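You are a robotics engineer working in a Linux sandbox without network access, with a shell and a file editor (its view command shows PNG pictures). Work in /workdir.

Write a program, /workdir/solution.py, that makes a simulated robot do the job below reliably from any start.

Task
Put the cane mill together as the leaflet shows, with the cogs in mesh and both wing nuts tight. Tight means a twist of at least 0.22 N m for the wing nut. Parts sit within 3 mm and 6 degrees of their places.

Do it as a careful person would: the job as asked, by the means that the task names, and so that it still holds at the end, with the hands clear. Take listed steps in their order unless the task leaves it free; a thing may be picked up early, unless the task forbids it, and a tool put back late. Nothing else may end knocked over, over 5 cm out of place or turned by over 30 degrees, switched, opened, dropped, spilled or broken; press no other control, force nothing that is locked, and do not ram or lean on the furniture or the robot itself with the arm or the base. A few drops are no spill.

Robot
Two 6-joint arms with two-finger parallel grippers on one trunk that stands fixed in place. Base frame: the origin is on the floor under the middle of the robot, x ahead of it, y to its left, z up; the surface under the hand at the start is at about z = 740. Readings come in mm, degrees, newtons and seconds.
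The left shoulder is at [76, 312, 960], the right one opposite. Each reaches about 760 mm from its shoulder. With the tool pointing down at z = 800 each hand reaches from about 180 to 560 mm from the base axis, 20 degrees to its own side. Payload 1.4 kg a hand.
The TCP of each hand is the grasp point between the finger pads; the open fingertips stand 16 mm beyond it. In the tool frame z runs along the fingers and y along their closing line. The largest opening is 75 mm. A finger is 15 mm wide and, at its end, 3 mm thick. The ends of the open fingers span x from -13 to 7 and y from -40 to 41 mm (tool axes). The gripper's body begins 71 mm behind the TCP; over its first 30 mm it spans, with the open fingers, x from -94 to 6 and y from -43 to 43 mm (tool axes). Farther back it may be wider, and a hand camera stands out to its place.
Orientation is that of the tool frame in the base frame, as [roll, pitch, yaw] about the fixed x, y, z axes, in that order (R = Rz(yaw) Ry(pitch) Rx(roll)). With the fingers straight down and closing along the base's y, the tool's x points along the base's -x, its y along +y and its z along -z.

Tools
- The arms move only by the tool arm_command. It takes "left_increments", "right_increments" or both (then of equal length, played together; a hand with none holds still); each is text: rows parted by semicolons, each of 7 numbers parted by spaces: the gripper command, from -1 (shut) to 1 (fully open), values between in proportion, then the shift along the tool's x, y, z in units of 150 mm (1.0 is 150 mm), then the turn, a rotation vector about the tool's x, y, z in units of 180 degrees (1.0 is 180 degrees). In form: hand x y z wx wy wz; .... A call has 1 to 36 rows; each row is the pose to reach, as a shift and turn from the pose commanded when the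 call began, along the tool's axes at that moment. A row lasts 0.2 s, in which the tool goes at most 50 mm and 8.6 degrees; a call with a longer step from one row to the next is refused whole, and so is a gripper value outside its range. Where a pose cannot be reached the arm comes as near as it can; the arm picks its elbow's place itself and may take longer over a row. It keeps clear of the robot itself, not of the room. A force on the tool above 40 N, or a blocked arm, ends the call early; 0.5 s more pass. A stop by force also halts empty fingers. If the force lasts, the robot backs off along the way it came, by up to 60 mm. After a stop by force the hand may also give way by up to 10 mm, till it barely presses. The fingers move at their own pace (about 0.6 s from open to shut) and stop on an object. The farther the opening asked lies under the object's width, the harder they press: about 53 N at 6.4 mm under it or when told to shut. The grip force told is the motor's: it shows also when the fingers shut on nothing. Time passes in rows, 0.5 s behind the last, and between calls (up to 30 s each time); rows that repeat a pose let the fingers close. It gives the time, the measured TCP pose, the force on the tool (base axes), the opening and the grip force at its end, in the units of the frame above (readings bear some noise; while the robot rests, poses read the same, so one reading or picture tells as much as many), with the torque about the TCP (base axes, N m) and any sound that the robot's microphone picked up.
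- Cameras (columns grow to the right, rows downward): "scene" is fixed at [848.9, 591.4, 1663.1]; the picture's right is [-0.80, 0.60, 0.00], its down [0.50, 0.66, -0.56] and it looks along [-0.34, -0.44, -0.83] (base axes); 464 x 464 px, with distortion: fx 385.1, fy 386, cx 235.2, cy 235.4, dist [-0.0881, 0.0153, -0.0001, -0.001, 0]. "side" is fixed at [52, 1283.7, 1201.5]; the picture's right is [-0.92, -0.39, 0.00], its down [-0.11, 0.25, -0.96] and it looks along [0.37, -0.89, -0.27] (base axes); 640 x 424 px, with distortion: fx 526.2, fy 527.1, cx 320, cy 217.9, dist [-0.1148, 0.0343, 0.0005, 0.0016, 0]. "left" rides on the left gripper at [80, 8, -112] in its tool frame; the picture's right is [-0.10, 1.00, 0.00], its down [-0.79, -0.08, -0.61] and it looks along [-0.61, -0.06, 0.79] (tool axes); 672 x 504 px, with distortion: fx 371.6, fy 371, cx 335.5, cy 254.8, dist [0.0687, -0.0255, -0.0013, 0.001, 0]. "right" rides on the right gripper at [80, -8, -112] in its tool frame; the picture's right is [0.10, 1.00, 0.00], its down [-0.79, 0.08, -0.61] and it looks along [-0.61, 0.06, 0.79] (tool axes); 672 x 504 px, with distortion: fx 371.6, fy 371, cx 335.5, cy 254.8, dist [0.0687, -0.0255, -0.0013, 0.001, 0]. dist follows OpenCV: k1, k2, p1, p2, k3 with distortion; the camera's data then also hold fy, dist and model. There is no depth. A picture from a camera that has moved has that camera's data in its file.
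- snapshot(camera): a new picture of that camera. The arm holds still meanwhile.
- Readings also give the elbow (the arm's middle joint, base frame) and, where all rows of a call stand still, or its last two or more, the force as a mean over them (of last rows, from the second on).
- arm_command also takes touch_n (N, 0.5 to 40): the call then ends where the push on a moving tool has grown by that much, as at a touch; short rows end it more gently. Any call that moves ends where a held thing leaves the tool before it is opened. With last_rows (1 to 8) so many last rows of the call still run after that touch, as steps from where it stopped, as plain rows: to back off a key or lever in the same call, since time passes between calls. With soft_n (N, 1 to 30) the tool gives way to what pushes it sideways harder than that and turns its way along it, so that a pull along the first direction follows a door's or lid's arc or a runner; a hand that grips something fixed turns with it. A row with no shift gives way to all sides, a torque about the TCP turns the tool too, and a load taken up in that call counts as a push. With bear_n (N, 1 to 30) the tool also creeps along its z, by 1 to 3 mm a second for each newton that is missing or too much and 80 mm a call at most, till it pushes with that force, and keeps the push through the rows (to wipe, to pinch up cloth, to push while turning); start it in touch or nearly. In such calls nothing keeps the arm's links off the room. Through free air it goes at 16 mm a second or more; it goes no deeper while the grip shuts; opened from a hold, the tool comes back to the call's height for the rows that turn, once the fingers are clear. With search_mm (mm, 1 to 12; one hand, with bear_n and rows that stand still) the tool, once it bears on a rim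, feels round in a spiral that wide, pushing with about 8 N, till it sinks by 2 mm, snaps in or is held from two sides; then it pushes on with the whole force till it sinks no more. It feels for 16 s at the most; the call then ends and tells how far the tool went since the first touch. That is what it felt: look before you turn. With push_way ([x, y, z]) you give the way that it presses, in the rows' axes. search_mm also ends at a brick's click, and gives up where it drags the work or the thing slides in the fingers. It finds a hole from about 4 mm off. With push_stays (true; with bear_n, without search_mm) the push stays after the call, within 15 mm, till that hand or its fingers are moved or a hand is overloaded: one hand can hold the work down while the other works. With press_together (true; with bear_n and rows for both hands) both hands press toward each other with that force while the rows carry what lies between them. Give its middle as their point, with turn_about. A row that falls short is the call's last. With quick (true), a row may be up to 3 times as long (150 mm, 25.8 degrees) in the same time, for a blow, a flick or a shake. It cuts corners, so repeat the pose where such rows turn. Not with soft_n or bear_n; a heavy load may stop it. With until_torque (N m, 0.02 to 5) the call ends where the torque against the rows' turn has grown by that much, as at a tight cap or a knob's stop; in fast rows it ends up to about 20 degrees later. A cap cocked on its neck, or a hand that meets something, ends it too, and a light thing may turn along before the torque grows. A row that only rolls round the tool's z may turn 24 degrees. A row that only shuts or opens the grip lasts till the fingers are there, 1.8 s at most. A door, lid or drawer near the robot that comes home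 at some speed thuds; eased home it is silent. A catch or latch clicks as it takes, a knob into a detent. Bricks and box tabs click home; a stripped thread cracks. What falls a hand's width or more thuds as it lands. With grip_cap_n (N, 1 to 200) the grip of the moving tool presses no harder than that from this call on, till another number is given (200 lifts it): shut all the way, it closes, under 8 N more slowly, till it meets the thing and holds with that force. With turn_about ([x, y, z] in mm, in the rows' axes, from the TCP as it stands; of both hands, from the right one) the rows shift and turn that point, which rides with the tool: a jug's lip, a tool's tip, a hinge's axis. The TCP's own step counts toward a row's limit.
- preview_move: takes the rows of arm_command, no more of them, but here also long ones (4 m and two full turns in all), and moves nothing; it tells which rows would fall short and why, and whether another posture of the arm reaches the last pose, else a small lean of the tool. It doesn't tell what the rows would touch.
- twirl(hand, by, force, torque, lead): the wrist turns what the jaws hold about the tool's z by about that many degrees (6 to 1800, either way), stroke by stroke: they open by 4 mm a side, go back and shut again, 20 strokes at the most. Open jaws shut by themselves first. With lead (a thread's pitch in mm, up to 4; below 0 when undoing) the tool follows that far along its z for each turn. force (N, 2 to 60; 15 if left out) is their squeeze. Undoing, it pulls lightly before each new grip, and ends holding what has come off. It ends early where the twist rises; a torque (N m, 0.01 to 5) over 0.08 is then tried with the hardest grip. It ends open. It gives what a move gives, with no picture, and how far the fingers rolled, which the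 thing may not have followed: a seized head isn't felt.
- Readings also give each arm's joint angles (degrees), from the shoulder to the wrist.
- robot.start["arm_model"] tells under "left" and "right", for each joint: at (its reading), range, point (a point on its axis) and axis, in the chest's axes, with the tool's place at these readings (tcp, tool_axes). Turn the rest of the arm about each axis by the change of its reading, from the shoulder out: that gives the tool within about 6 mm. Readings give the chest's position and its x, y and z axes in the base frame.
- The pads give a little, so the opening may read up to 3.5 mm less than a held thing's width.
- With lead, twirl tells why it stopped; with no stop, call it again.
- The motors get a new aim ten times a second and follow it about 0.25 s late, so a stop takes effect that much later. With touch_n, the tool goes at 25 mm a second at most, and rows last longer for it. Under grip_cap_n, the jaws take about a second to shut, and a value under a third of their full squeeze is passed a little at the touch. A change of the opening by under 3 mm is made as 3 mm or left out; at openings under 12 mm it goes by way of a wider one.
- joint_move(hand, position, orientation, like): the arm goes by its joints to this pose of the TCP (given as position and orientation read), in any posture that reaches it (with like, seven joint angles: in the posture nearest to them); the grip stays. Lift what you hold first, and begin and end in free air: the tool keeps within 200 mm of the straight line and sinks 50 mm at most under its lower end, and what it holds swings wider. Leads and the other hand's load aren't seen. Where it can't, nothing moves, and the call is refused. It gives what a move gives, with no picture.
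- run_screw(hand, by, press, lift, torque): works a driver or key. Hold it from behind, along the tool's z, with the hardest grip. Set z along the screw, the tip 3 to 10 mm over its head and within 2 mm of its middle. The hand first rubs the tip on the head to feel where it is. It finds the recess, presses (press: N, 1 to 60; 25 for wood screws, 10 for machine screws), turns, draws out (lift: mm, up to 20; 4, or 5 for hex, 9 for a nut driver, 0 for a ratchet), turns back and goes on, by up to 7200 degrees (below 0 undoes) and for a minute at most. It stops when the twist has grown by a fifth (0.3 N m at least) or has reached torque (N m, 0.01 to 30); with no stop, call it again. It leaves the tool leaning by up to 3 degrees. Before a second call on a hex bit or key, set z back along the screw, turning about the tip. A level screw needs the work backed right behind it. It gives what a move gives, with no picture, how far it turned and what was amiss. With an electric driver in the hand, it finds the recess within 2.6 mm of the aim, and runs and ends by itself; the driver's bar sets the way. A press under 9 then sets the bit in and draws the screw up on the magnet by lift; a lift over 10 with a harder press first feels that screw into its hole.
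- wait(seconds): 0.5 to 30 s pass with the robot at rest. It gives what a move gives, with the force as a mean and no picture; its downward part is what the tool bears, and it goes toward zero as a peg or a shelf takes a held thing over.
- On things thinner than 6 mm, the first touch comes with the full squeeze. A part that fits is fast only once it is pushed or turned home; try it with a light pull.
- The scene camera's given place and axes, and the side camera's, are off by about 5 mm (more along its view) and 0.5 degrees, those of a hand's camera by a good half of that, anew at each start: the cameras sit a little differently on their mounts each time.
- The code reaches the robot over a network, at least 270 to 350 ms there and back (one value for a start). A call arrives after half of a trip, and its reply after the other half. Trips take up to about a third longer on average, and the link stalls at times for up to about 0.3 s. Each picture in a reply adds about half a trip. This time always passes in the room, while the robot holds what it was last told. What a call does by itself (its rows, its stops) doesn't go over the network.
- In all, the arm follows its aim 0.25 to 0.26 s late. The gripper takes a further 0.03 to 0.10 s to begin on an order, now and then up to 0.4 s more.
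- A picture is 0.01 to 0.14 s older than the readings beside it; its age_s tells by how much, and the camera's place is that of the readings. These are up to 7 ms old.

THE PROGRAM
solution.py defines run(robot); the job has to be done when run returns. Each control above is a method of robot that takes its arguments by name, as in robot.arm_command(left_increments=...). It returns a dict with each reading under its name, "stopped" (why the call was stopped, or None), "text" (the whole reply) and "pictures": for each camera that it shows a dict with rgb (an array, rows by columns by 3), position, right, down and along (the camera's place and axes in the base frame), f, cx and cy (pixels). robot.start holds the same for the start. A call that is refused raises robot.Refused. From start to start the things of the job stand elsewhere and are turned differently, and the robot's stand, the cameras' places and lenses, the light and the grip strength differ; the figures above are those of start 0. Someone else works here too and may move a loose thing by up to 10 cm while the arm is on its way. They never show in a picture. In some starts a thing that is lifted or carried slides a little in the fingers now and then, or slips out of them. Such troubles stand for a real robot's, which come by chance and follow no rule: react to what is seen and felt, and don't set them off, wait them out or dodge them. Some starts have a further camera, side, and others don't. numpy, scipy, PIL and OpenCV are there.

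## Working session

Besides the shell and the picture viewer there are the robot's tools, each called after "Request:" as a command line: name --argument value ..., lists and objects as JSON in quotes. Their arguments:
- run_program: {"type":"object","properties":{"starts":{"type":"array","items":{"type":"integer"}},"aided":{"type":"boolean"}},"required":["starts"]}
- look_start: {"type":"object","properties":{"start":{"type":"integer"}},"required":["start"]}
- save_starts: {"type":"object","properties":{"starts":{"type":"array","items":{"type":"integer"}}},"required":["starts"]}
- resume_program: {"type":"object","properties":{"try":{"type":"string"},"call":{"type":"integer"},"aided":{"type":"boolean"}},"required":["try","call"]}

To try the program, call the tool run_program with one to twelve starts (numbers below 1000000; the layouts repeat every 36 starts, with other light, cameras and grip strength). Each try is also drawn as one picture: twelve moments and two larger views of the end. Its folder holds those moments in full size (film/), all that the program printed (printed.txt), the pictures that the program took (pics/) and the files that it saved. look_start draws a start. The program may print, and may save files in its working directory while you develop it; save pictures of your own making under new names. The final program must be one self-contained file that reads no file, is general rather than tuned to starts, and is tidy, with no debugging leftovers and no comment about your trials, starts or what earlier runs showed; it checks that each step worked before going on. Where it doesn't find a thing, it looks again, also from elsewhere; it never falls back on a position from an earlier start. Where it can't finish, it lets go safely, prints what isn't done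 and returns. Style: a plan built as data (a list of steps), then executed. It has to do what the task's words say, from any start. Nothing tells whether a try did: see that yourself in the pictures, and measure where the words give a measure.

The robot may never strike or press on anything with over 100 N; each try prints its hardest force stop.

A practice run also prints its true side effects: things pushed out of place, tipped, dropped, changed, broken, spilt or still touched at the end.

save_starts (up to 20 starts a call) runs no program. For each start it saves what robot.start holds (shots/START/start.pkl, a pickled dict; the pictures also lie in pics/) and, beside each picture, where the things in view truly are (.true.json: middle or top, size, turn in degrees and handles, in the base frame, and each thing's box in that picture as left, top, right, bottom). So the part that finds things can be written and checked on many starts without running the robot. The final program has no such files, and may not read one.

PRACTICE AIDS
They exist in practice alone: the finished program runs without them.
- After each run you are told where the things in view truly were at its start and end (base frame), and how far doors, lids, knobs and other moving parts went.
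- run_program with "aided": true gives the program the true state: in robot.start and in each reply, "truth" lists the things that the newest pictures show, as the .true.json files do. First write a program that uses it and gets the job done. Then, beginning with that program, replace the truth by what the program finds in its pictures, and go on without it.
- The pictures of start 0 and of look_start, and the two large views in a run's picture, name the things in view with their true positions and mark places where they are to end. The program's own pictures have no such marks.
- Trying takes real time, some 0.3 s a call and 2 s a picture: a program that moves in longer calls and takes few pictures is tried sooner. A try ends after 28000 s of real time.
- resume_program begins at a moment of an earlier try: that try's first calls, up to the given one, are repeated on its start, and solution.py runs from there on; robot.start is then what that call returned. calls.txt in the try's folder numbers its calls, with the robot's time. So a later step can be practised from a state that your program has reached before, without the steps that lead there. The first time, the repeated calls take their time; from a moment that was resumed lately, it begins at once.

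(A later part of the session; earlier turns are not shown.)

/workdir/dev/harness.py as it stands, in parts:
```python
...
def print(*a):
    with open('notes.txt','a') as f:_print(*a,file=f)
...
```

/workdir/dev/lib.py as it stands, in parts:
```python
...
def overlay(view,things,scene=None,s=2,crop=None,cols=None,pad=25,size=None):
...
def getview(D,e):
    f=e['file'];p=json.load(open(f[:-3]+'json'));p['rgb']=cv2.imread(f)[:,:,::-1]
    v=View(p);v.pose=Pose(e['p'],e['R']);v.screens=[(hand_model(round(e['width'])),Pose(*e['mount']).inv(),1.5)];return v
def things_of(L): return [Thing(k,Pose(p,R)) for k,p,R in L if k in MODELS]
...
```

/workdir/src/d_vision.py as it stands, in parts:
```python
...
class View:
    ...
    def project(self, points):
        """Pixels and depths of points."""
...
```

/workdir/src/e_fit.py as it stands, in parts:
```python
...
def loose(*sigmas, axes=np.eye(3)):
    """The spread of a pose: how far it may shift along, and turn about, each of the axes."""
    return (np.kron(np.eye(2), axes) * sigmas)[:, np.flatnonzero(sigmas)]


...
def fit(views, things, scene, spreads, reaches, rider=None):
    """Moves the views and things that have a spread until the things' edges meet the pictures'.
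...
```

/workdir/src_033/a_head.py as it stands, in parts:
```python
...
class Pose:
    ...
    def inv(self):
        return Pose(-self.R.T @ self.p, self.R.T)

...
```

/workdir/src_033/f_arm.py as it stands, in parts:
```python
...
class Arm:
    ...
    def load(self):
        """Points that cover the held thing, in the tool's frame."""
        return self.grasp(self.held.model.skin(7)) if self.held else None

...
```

```bash
cd /workdir/runs/034_start149; cut -c1-210 notes.txt | head -150; ls pics | wc -l
```

```text
    38 102 LAYING 1 [377.3  40.9 743. ] 70.0 0.0 -3.0 15.0
    40 107 far 0.6 [ 393.  -449.5  741.3]
    42 110 near 0.5 [ 392.1 -449.1  740.8]
    53 142 right wing nut
    58 164 examined wing nut 0.6 [369.4  41.3 751.8] 121.3 [-0.7  0.5 -0.5] 55.2 121.0 54.2 123.0 52.3 122.0 51.6 120.0 11.8 58.0 9.6 59.0 12.8 58.0
    58 164 plan False left 41.6 [ -0.8  -0.4 -10. ] 0.0 3.0 15.0
    60 193 far 0.3 [370.7  38.  753.8]
    62 196 near 0.4 [370.9  37.9 752.3]
    68 208 took 42.7 [-0.5  0.7 -1.5] [0.  0.1 0.2]
    71 218 down [-0.3 -0.6 -1.3] [-0.   0.  -0.1] F [0.5 0.3 4.6]
    77 231 examined wing nut 0.6 [384.3  43.5 745.3] 89.6 [-0.9 -0.5  0. ] 57.8 90.0 56.0 89.0 55.4 88.0 54.1 89.0 34.1 91.0 27.3 93.0 33.0 91.0
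    77 231 rests True [ 1.2 -0.3 -2.6 12.9  7.3 -0.5]
    77 231 plan False left 37.7 [ 2.9 -1.8 -9.4] 0.0 0.0 5.5
    79 259 far 0.6 [384.9  39.7 743.6]
    81 262 near 0.5 [384.6  38.9 743.5]
right wing nut: the wing nut was missed by the fingers
    89 278 right wing nut
    93 285 examined wing nut 0.7 [379.5  45.6 751.9] 120.9 [-0.6 -0.6 -0.5] 70.9 121.0 66.6 121.0 65.2 121.0 64.4 121.0 17.4 60.0 17.9 59.0 17.0 60.0
    93 285 plan False right 40.4 [ -0.   0. -10.] 0.0 3.0 15.0
    96 325 far 0.3 [378.5  48.8 753.5]
    98 328 near 0.4 [377.2  48.6 753.3]
    105 342 took 42.7 [ 0.2  0.2 -2.2] [ 0.  -0.7  1.7]
    108 350 down [-0.4 -0.3 -2.7] [-0.1  0.  -0.1] F [2.  0.2 4.7]
    115 369 examined wing nut 0.6 [373.4  44.4 746.2] 97.7 [-0.5 -0.9 -0.1] 56.6 97.0 56.3 97.0 56.1 102.0 55.2 102.0 21.7 90.0 35.3 85.0 23.9 89.0
    115 369 rests True [  1.4  -1.6  -1.8  -0.9 -16.1  -0. ]
    115 369 plan False left 41.6 [ 1.5 -0.9 -9.8] 0.0 0.0 5.5
    117 397 far 0.5 [375.1  41.6 746.6]
    119 400 near 0.5 [374.9  41.1 747.4]
    125 412 took 11.2 [ 0.5 -0.7 -1.1] [-0.5 -0.5  0. ]
    128 419 down [-0.7 -2.4 -1.5] [-0.4  0.1 -0.2] F [-1.8  0.4  5.5]
    135 432 examined wing nut 0.7 [372.4  50.5 751.9] 120.9 [-0.3 -0.8 -0.5] 71.2 121.0 65.4 121.0 65.4 121.0 65.2 121.0 24.6 59.0 22.2 59.0 24.8 59.0
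    135 432 rests True [ -8.6  -1.1   4.   27.6 -13.9  10.7]
    135 432 plan False right 40.8 [ -0.   0. -10.] 0.0 3.0 15.0
    138 466 far 0.3 [369.4  53.7 754.7]
    140 469 near 0.5 [368.7  52.7 754. ]
    146 482 took 42.7 [-0.1  0.6 -1.5] [-0.  -0.3  0.7]
    149 489 down [ 1.1 -0.1 -1.5] [-0.1 -0.3  0. ] F [0.1 0.4 6.3]
    156 509 examined wing nut 0.5 [376.1  44.1 751.3] 106.1 [-0.4 -0.9 -0.3] 52.1 90.0 51.1 90.0 50.1 90.0 49.3 100.0 19.7 77.0 17.9 75.0 22.9 77.0
    156 509 rests True [  0.5  -0.1   3.4   7.  -20.4   3.8]
    156 509 plan False left 43.0 [ 1.5 -0.9 -9.8] 0.0 0.0 5.5
    158 535 far 0.4 [376.3  40.5 752. ]
    160 538 near 0.3 [377.   39.6 751.4]
    167 552 took 10.4 [ 0.   0.1 -1. ] [ 0.2  1.3 -0. ]
    170 558 down [-1.2 -1.5 -0.3] [-0.1  0.3 -0.1] F [-0.7  1.2  5.5]
    177 571 examined wing nut 0.6 [364.6  55.1 747. ] 90.3 [-0.5 -0.9 -0. ] 59.8 91.0 59.0 90.0 58.5 90.0 58.1 90.0 19.3 87.0 21.8 90.0 21.7 90.0
    177 571 rests True [ -5.4   5.9  -0.9  -7.3 -13.2   3.1]
    177 571 plan False left 38.0 [ 6.5 -4.  -6.4] 0.0 3.0 15.0
    179 593 far 0.4 [364.3  51.1 746.4]
    181 596 near 0.4 [364.6  49.  740.9]
right wing nut: the wing nut was missed by the fingers
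    190 614 right wing nut
    194 623 examined wing nut 0.7 [389.9  61.4 747.4] 90.3 [ 0.8 -0.6 -0. ] 66.2 90.0 60.1 91.0 60.1 91.0 59.9 90.0 43.1 90.0 37.3 89.0 44.1 90.0
    194 623 plan False left 42.6 [ 2.9 -1.8 -9.4] 0.0 0.0 5.5
    196 658 far 0.5 [390.4  61.2 743.2]
    198 661 near 0.5 [391.7  61.1 743.6]
    204 678 took 12.4 [ 1.2 -0.2 -1.8] [ 0.2 -0.7  0. ]
    208 690 down [-2.7 -3.4 -1.5] [-0.9  0.8 -0.1] F [-0.4  1.2  6.2]
    215 703 examined wing nut 0.6 [361.4  52.3 748.5] 99.3 [-0.3 -0.9 -0.2] 55.7 100.0 55.5 100.0 55.4 100.0 55.4 100.0 22.2 81.0 42.3 82.0 20.0 82.0
    215 703 rests True [ -9.9  -0.4   0.5   2.7 -16.5  13.6]
    215 703 plan False left 41.4 [ 1.5 -0.9 -9.8] 0.0 0.0 5.5
    217 736 far 0.4 [362.9  50.1 748.7]
    219 739 near 0.4 [364.5  49.3 747. ]
    225 751 took 13.1 [ 0.   0.4 -1.5] [-0.1  0.4  0. ]
    228 758 down [-2.4 -2.2 -3.8] [-0.4  0.6  0. ] F [-0.2 -0.4  3.1]
    235 771 examined wing nut 0.5 [365.1  51.5 751.1] 100.3 [-0.3 -0.9 -0.2] 51.5 99.0 51.3 100.0 47.9 98.0 47.3 96.0 29.9 81.0 18.4 81.0 27.2 81.0
    235 771 rests False [-6.7  7.7  3.2 15.5  9.8 17.5]
right wing nut: the wing nut has not stayed where it was set down
    235 771 right wing nut
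    239 793 examined wing nut 0.5 [366.4  50.8 750. ] 99.1 [-0.3 -0.9 -0.2] 49.8 90.0 46.9 90.0 43.7 90.0 43.3 95.0 30.0 84.0 25.2 85.0 27.7 84.0
    241 811 sought [365.1  51.5 740. ] 0.3 547.0 -251.5 740.1 0.0 0.3 663.0 -245.8 747.6 90.0 0.3 641.0 -232.2 748.3 90.0 0.4 528.3 -235.9 747.7 90.0 0.4 656.3 -223.4 770.2 121.0 0.4 538.7 -236.6 761.3 180.0
    246 829 examined wing nut 0.4 [ 679.2 -233.5  754.2] 90.8 [-0.7  0.8 -0. ] 35.7 90.0 35.0 100.0 33.2 97.0 33.1 90.0 27.3 90.0 29.2 90.0 30.2 90.0
    250 849 examined wing nut 0.3 [ 532.5 -235.3  740.8] 89.9 [0.1 1.  0. ] 26.5 90.0 25.9 90.0 25.4 90.0 25.0 96.0 12.3 100.0 12.4 101.0 13.0 89.0
    254 870 examined wing nut 0.4 [ 562.9 -249.8  759.8] 108.4 [ 0.1 -0.9 -0.3] 38.1 109.0 37.1 109.0 36.2 110.0 36.2 109.0 2.9 71.0 1.4 71.0 3.1 63.0
    258 890 examined wing nut 0.5 [ 665.4 -244.5  750.8] 121.5 [ 0.1 -0.8 -0.5] 46.9 100.0 46.0 101.0 44.7 100.0 44.4 99.0 3.3 58.0 25.9 58.0 6.4 55.0
    262 909 examined wing nut 0.5 [ 681.4 -233.6  746. ] 90.3 [-0.5  0.8 -0. ] 41.9 91.0 41.1 90.0 38.8 93.0 38.6 91.0 29.7 89.0 30.1 89.0 31.5 89.0
    265 928 sought [365.1  51.5 740. ] 0.4 697.2 -268.8 739.5 0.0 0.5 645.2 -206.6 764.2 90.0 0.4 566.9 -234.4 748.1 90.0 0.3 420.3 -160.3 748.4 90.0 0.4 571.4 -238.6 752.4 121.0 0.3 637.7 -212.1 777.4 180.0
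    270 948 examined wing nut 0.4 [ 661.5 -218.6  764.6] 89.9 [ 0.5 -0.9  0. ] 37.6 91.0 36.9 90.0 36.5 90.0 36.2 90.0 11.4 91.0 10.4 89.0 33.1 91.0
    274 971 examined wing nut 0.5 [ 593.5 -232.1  742.4] 94.6 [ 0.   1.  -0.1] 45.0 90.0 44.8 95.0 44.2 91.0 43.9 95.0 7.4 85.0 21.8 85.0 27.7 85.0
    278 990 examined wing nut 0.4 [ 703.  -271.7  745.4] 90.2 [-0.5  0.9 -0. ] 34.6 88.0 31.3 90.0 30.9 90.0 30.2 98.0 14.2 89.0 15.7 90.0 21.6 89.0
    282 1009 examined wing nut 0.4 [ 431.3 -150.4  743.3] 69.3 [ 0.9 -0.   0.4] 42.7 122.0 39.9 129.0 39.2 113.0 38.9 113.0 39.2 113.0 25.4 112.0 37.2 112.0
    285 1028 sought [380. 150. 740.] 0.3 564.8 -323.1 739.9 0.0 0.3 604.3 -233.8 747.8 90.0 0.4 596.4 -236.6 747.8 90.0 0.3 671.1 -153.0 748.0 90.0 0.5 572.6 -321.3 752.6 121.0 0.4 593.5 -233.4 760.6 180.0
    290 1048 examined wing nut 0.5 [ 678.9 -249.   758.3] 91.0 [ 0.5 -0.8 -0. ] 42.3 88.0 42.0 89.0 41.0 90.0 39.6 90.0 8.6 93.0 11.5 90.0 27.6 90.0
    294 1078 examined wing nut 0.5 [ 680.3 -239.7  746.8] 126.0 [ 0.1 -0.8 -0.6] 45.1 122.0 45.0 90.0 44.4 90.0 44.2 126.0 8.3 54.0 27.9 54.0 25.3 54.0
    298 1102 examined wing nut 0.5 [ 618.7 -248.7  741. ] 120.1 [-0.9  0.  -0.5] 48.2 115.0 48.1 114.0 47.7 114.0 47.1 114.0 23.2 53.0 24.3 53.0 24.5 53.0
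right wing nut: the wing nut lies so that no hand gets at it
    298 1102 right wing nut
    302 1143 examined wing nut 0.5 [ 600.9 -248.1  748.5] 121.6 [ 0.1 -0.9 -0.5] 49.5 122.0 48.0 126.0 46.6 121.0 46.5 127.0 6.9 57.0 31.7 58.0 7.6 58.0
    304 1162 sought [ 618.7 -248.7  740. ]
    306 1164 sought [ 618.7 -248.7  740. ]
    308 1170 sought [ 640. -150.  740.] 0.3 573.7 -101.1 748.0 90.0 0.6 582.8 -113.0 748.2 90.0
    312 1182 examined wing nut 0.5 [579.3 -86.3 766.5] 94.3 [-1.   0.  -0.1] 40.2 86.0 40.2 86.0 38.0 85.0 37.5 180.0 23.0 95.0 19.8 94.0 46.5 94.0
    314 1196 sought [ 640. -430.  740.] 0.4 631.4 -101.7 760.7 180.0
    318 1209 examined wing nut 0.5 [621.4 -83.8 744.5] 90.4 [-0.2  1.  -0. ] 46.4 90.0 41.6 92.0 35.9 90.0 35.2 101.0 7.0 89.0 25.0 90.0 6.0 89.0
    320 1227 sought [ 380. -150.  740.] 0.3 360.1 36.8 739.8 0.0 0.4 687.0 -290.6 748.2 90.0 0.5 683.9 -292.5 748.3 90.0 0.5 682.9 -293.2 747.8 90.0 0.4 695.2 -280.3 752.6 121.0 0.4 362.2 41.0 760.9 180.0
    324 1241 examined wing nut 0.5 [ 692.5 -284.7  743.7] 90.6 [-0.6  0.8 -0. ] 47.4 90.0 45.4 91.0 45.1 93.0 43.9 90.0 30.4 89.0 29.8 89.0 34.3 89.0
    329 1267 examined wing nut 0.5 [365.9  50.9 748.3] 89.8 [-0.3 -1.   0. ] 48.0 98.0 47.4 97.0 47.0 89.0 45.6 90.0 28.3 83.0 24.2 87.0 28.9 84.0
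    333 1288 examined wing nut 0.5 [365.7  51.3 749.4] 88.9 [-0.3 -1.   0. ] 52.5 89.0 50.5 90.0 50.5 89.0 40.0 90.0 19.4 91.0 17.5 89.0 27.9 87.0
    333 1288 plan False right 32.4 [ 4.2 -2.6 -8.7] 0.0 3.0 15.0
    336 1313 far 0.6 [363.3  50.7 749.6]
    338 1316 near 0.6 [363.   50.6 749.6]
right wing nut: the wing nut was missed by the fingers
    346 1332 no way to lay it 4
real 1782 cpu 577 MB 352
178
```

```bash
cd /workdir/dev; python3 - <<'E'
from lib import *
D=load('034_start149')
for e in D['moves']:
    if e['call'] in range(84,88) or e['call'] in range(184,189) or e['call'] in range(340,345): print(e['call'],e['caller'][-3:],round(e['width'],1),e['tool'].round(1))
ims=[]
for c in (57,58,62,76,77,81,155,156,181,234,235,238,239,257,258,297,298,311,312,338):
    e=min(D['views'],key=lambda e:abs(e['call']-c));v=getview(D,e);T=[t for t in things_of(e['things'] or []) if t.kind=='wing nut']
    V=[x for x in D['views'] if x['call']==e['call']]
    im=overlay(v,T[-1:],crop='auto',size=276,pad=22)[:276,:276] if T else np.zeros((276,276,3),np.uint8);im=cv2.copyMakeBorder(im,0,276-im.shape[0],0,276-im.shape[1],0);cv2.putText(im,str(e['call']),(4,16),0,.5,(0,255,255),1);ims.append(im)
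cv2.imwrite('m0.png',np.vstack([np.hstack(ims[i:i+5]) for i in range(0,20,5)]))
E
grep -n "def aimed" -A8 ../src/*.py; grep -n "def sink" -A26 ../src/f_arm.py
```

```text
84 ['seize', 'close_on', 'sink'] 26.6 [381.3  36.6 760.5]
85 ['seize', 'close_on', 'sink'] 26.8 [380.1  37.1 758.2]
86 ['seize', 'close_on', 'sink'] 26.6 [378.6  38.5 754.6]
87 ['fit_part', 'seize', 'grip'] 16.0 [378.5  38.5 754.4]
184 ['seize', 'close_on', 'sink'] 50.6 [353.6  31.3 763. ]
185 ['seize', 'close_on', 'sink'] 50.4 [354.4  32.6 763. ]
186 ['seize', 'close_on', 'sink'] 50.4 [354.   32.2 762.8]
188 ['fit_part', 'seize', 'grip'] 0.0 [354.8  32.1 764.5]
340 ['seize', 'close_on', 'aim'] 58.7 [364.   30.7 776.8]
341 ['seize', 'close_on', 'sink'] 58.7 [359.8  27.6 764.6]
342 ['seize', 'close_on', 'sink'] 58.7 [359.8  27.5 764.4]
343 ['seize', 'close_on', 'sink'] 58.7 [359.8  27.5 764.3]
344 ['fit_part', 'seize', 'grip'] 14.0 [358.9  27.2 761.5]
../src/f_arm.py:62:def aimed(heading, pitch, bank=0):
../src/f_arm.py-63-    """The tool's axes with the fingers leaning by pitch toward the heading; without bank, they close level."""
../src/f_arm.py-64-    return rot_z(heading) @ rot_x(bank) @ rot_y(-pitch) @ np.diag([-1.0, 1, -1])
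../src/f_arm.py-65-
../src/f_arm.py-66-
../src/f_arm.py-67-def eased(count):
../src/f_arm.py-68-    return 0.5 - 0.5 * np.cos(np.pi * np.arange(1, count + 1) / count)
../src/f_arm.py-69-
../src/f_arm.py-70-
275:    def sink(self, point, height, speed=12.0, free=False):
276-        """Takes the tool's point to this height by the shoulder alone; free says that it will touch nothing."""
277-        drop = height - self.tool(point)[2]
278-        angle = drop / self.rates(point)[2, 1]
279-        again, self.ways = (self.ways == np.sign(angle) * SHOULDER).all(), np.sign(angle) * SHOULDER
280-        first = self.sent if again else self.posture + self.leads(self.posture, self.ways) + self.strain
281-        self.send([first + share * angle * SHOULDER for share in np.linspace(0, 1, 2 + int(abs(drop) / (0.2 * speed)))])
282-        self.learn(SHOULDER * free)
283-
284-    def press(self, push):
285-        """Builds up this push where the hand stands."""
286-        more = self.give(self.posture, push) - self.strain
287-        self.strain = self.strain + more
288-        return self.send([self.sent + share * more for share in (0.25, 0.5, 0.75, 1, 1)])
289-
290-    def slacken(self, opening=None):
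291-        """Takes all force out of the command, so that no joint moves when the fingers let go."""
292-        self.ways, self.strain = np.zeros(6), self.give(self.posture, Push())
293-        return self.send([self.posture + self.bias + self.strain] * 3, opening=opening)
294-
295-    def grip(self, opening, **options):
296-        return self.send([self.sent] * 3, opening=opening, **options)
297-
298-    def snapshot(self):
299-        view = View(self.robot.snapshot(camera=self.name)["pictures"][self.name])
300-        view.pose = self.tool @ self.mount
301-        view.screens = [(hand_model(round(self.width)), self.mount.inv(), 1.5)]
```

View /workdir/dev/m0.png

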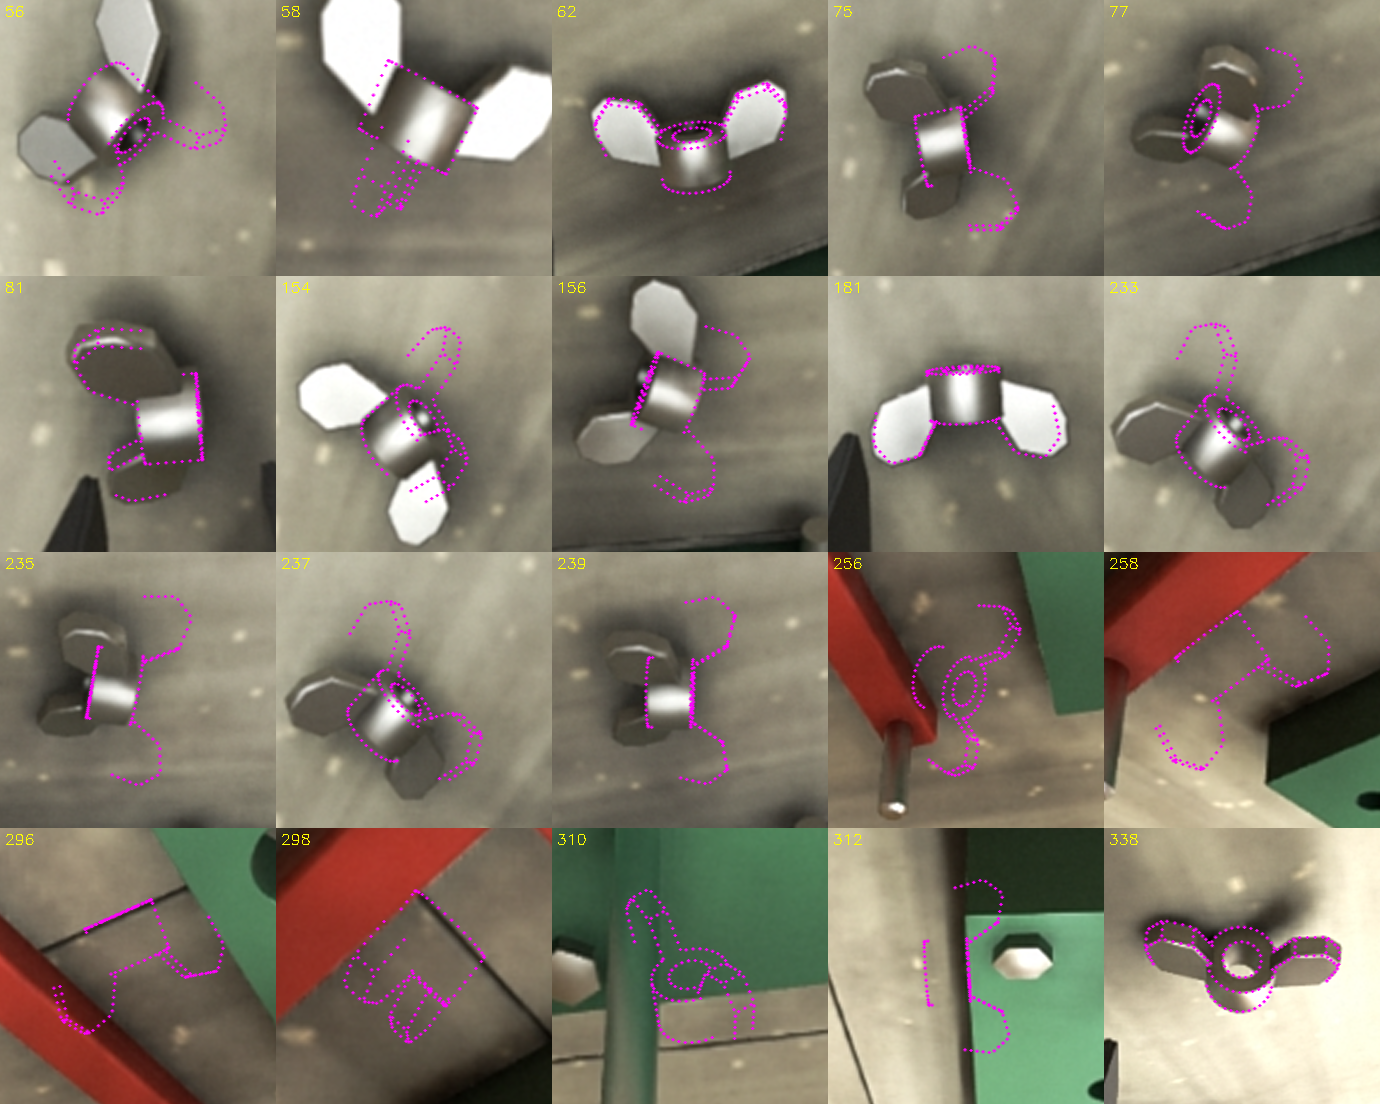

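```bash
cd /workdir/dev; cat > n7.py <<'E'
from lib import *
D=load('034_start149');ims=[]
def rect(v,pose,side):
    xs=np.arange(-26,26,.08);zs=np.arange(24,-3,-.08);P=np.stack([*np.meshgrid(xs,zs)],-1);P=np.stack([P[...,0],0*P[...,0]+side*2.2,P[...,1]],-1)
    uv=v.project(pose(P.reshape(-1,3)))[0].reshape(*P.shape[:2],2).astype(np.float32)
    im=cv2.remap(np.ascontiguousarray(v.rgb[:,:,::-1]),uv,None,cv2.INTER_CUBIC)
    for x in range(-25,26,5):
        for z in range(0,25,5):cv2.circle(im,(int((x+26)/.08),int((24-z)/.08)),2,(0,0,255),-1)
    o=np.array([(6, 1.5), (6, 10), (11.3, 19.2), (18, 20.8), (21.8, 16), (20.3, 8), (15, 3)])
    for s in(-1,1):cv2.polylines(im,[np.int32(np.c_[(s*o[:,0]+26)/.08,(24-o[:,1])/.08])],True,(255,0,255),1)
    return im
for c in (62,181,179,140,60,119):
    e=min(D['views'],key=lambda e:abs(e['call']-c));v=getview(D,e);t=[t for t in things_of(e['things']) if t.kind=='wing nut'][-1]
    fit([v],[t],[],{t:loose(2,2,2,4,4,4)},(3,2,1.5,1,1))
    ims.append(rect(v,t.pose,np.sign(t.pose.inv()(v.pose.p)[1])))
cv2.imwrite('m0.png',np.vstack([np.hstack(ims[i:i+2]) for i in range(0,6,2)]))
E
python3 n7.py; grep -n "class Rim" -A22 ../src/b_solids.py | tail -16
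```

```text
40-    def __init__(self, radius, z, at=(0, 0), weight=1.0, step=2.0, faces_up=True, sunk=0.0):
41-        angles = 2 * np.pi * spread(int(np.clip(2 * np.pi * radius / step + 0.37, 10, 60)))
42-        self.outward = np.c_[np.cos(angles), np.sin(angles), 0 * angles]
43-        self.points = self.outward * radius + (*at, z)
44-        self.tangents = np.cross(UP, self.outward)
45-        self.weight, self.sense, self.sunk = weight, 1 if faces_up else -1, sunk
46-
47-    def edges(self, eye):
48-        over = self.sense * (eye[2] - self.points[0, 2])
49-        seeming = self.points + (eye - self.points) * (1, 1, 0) * self.sunk / (max(over, 20) + self.sunk)
50-        return seeming, self.tangents, np.full(len(self.points), self.weight * (over > 0))
51-
52-
53-class Wire:
54-    """A bent line that shows as an edge from everywhere and hides nothing."""
55-    planes = corners = None
```

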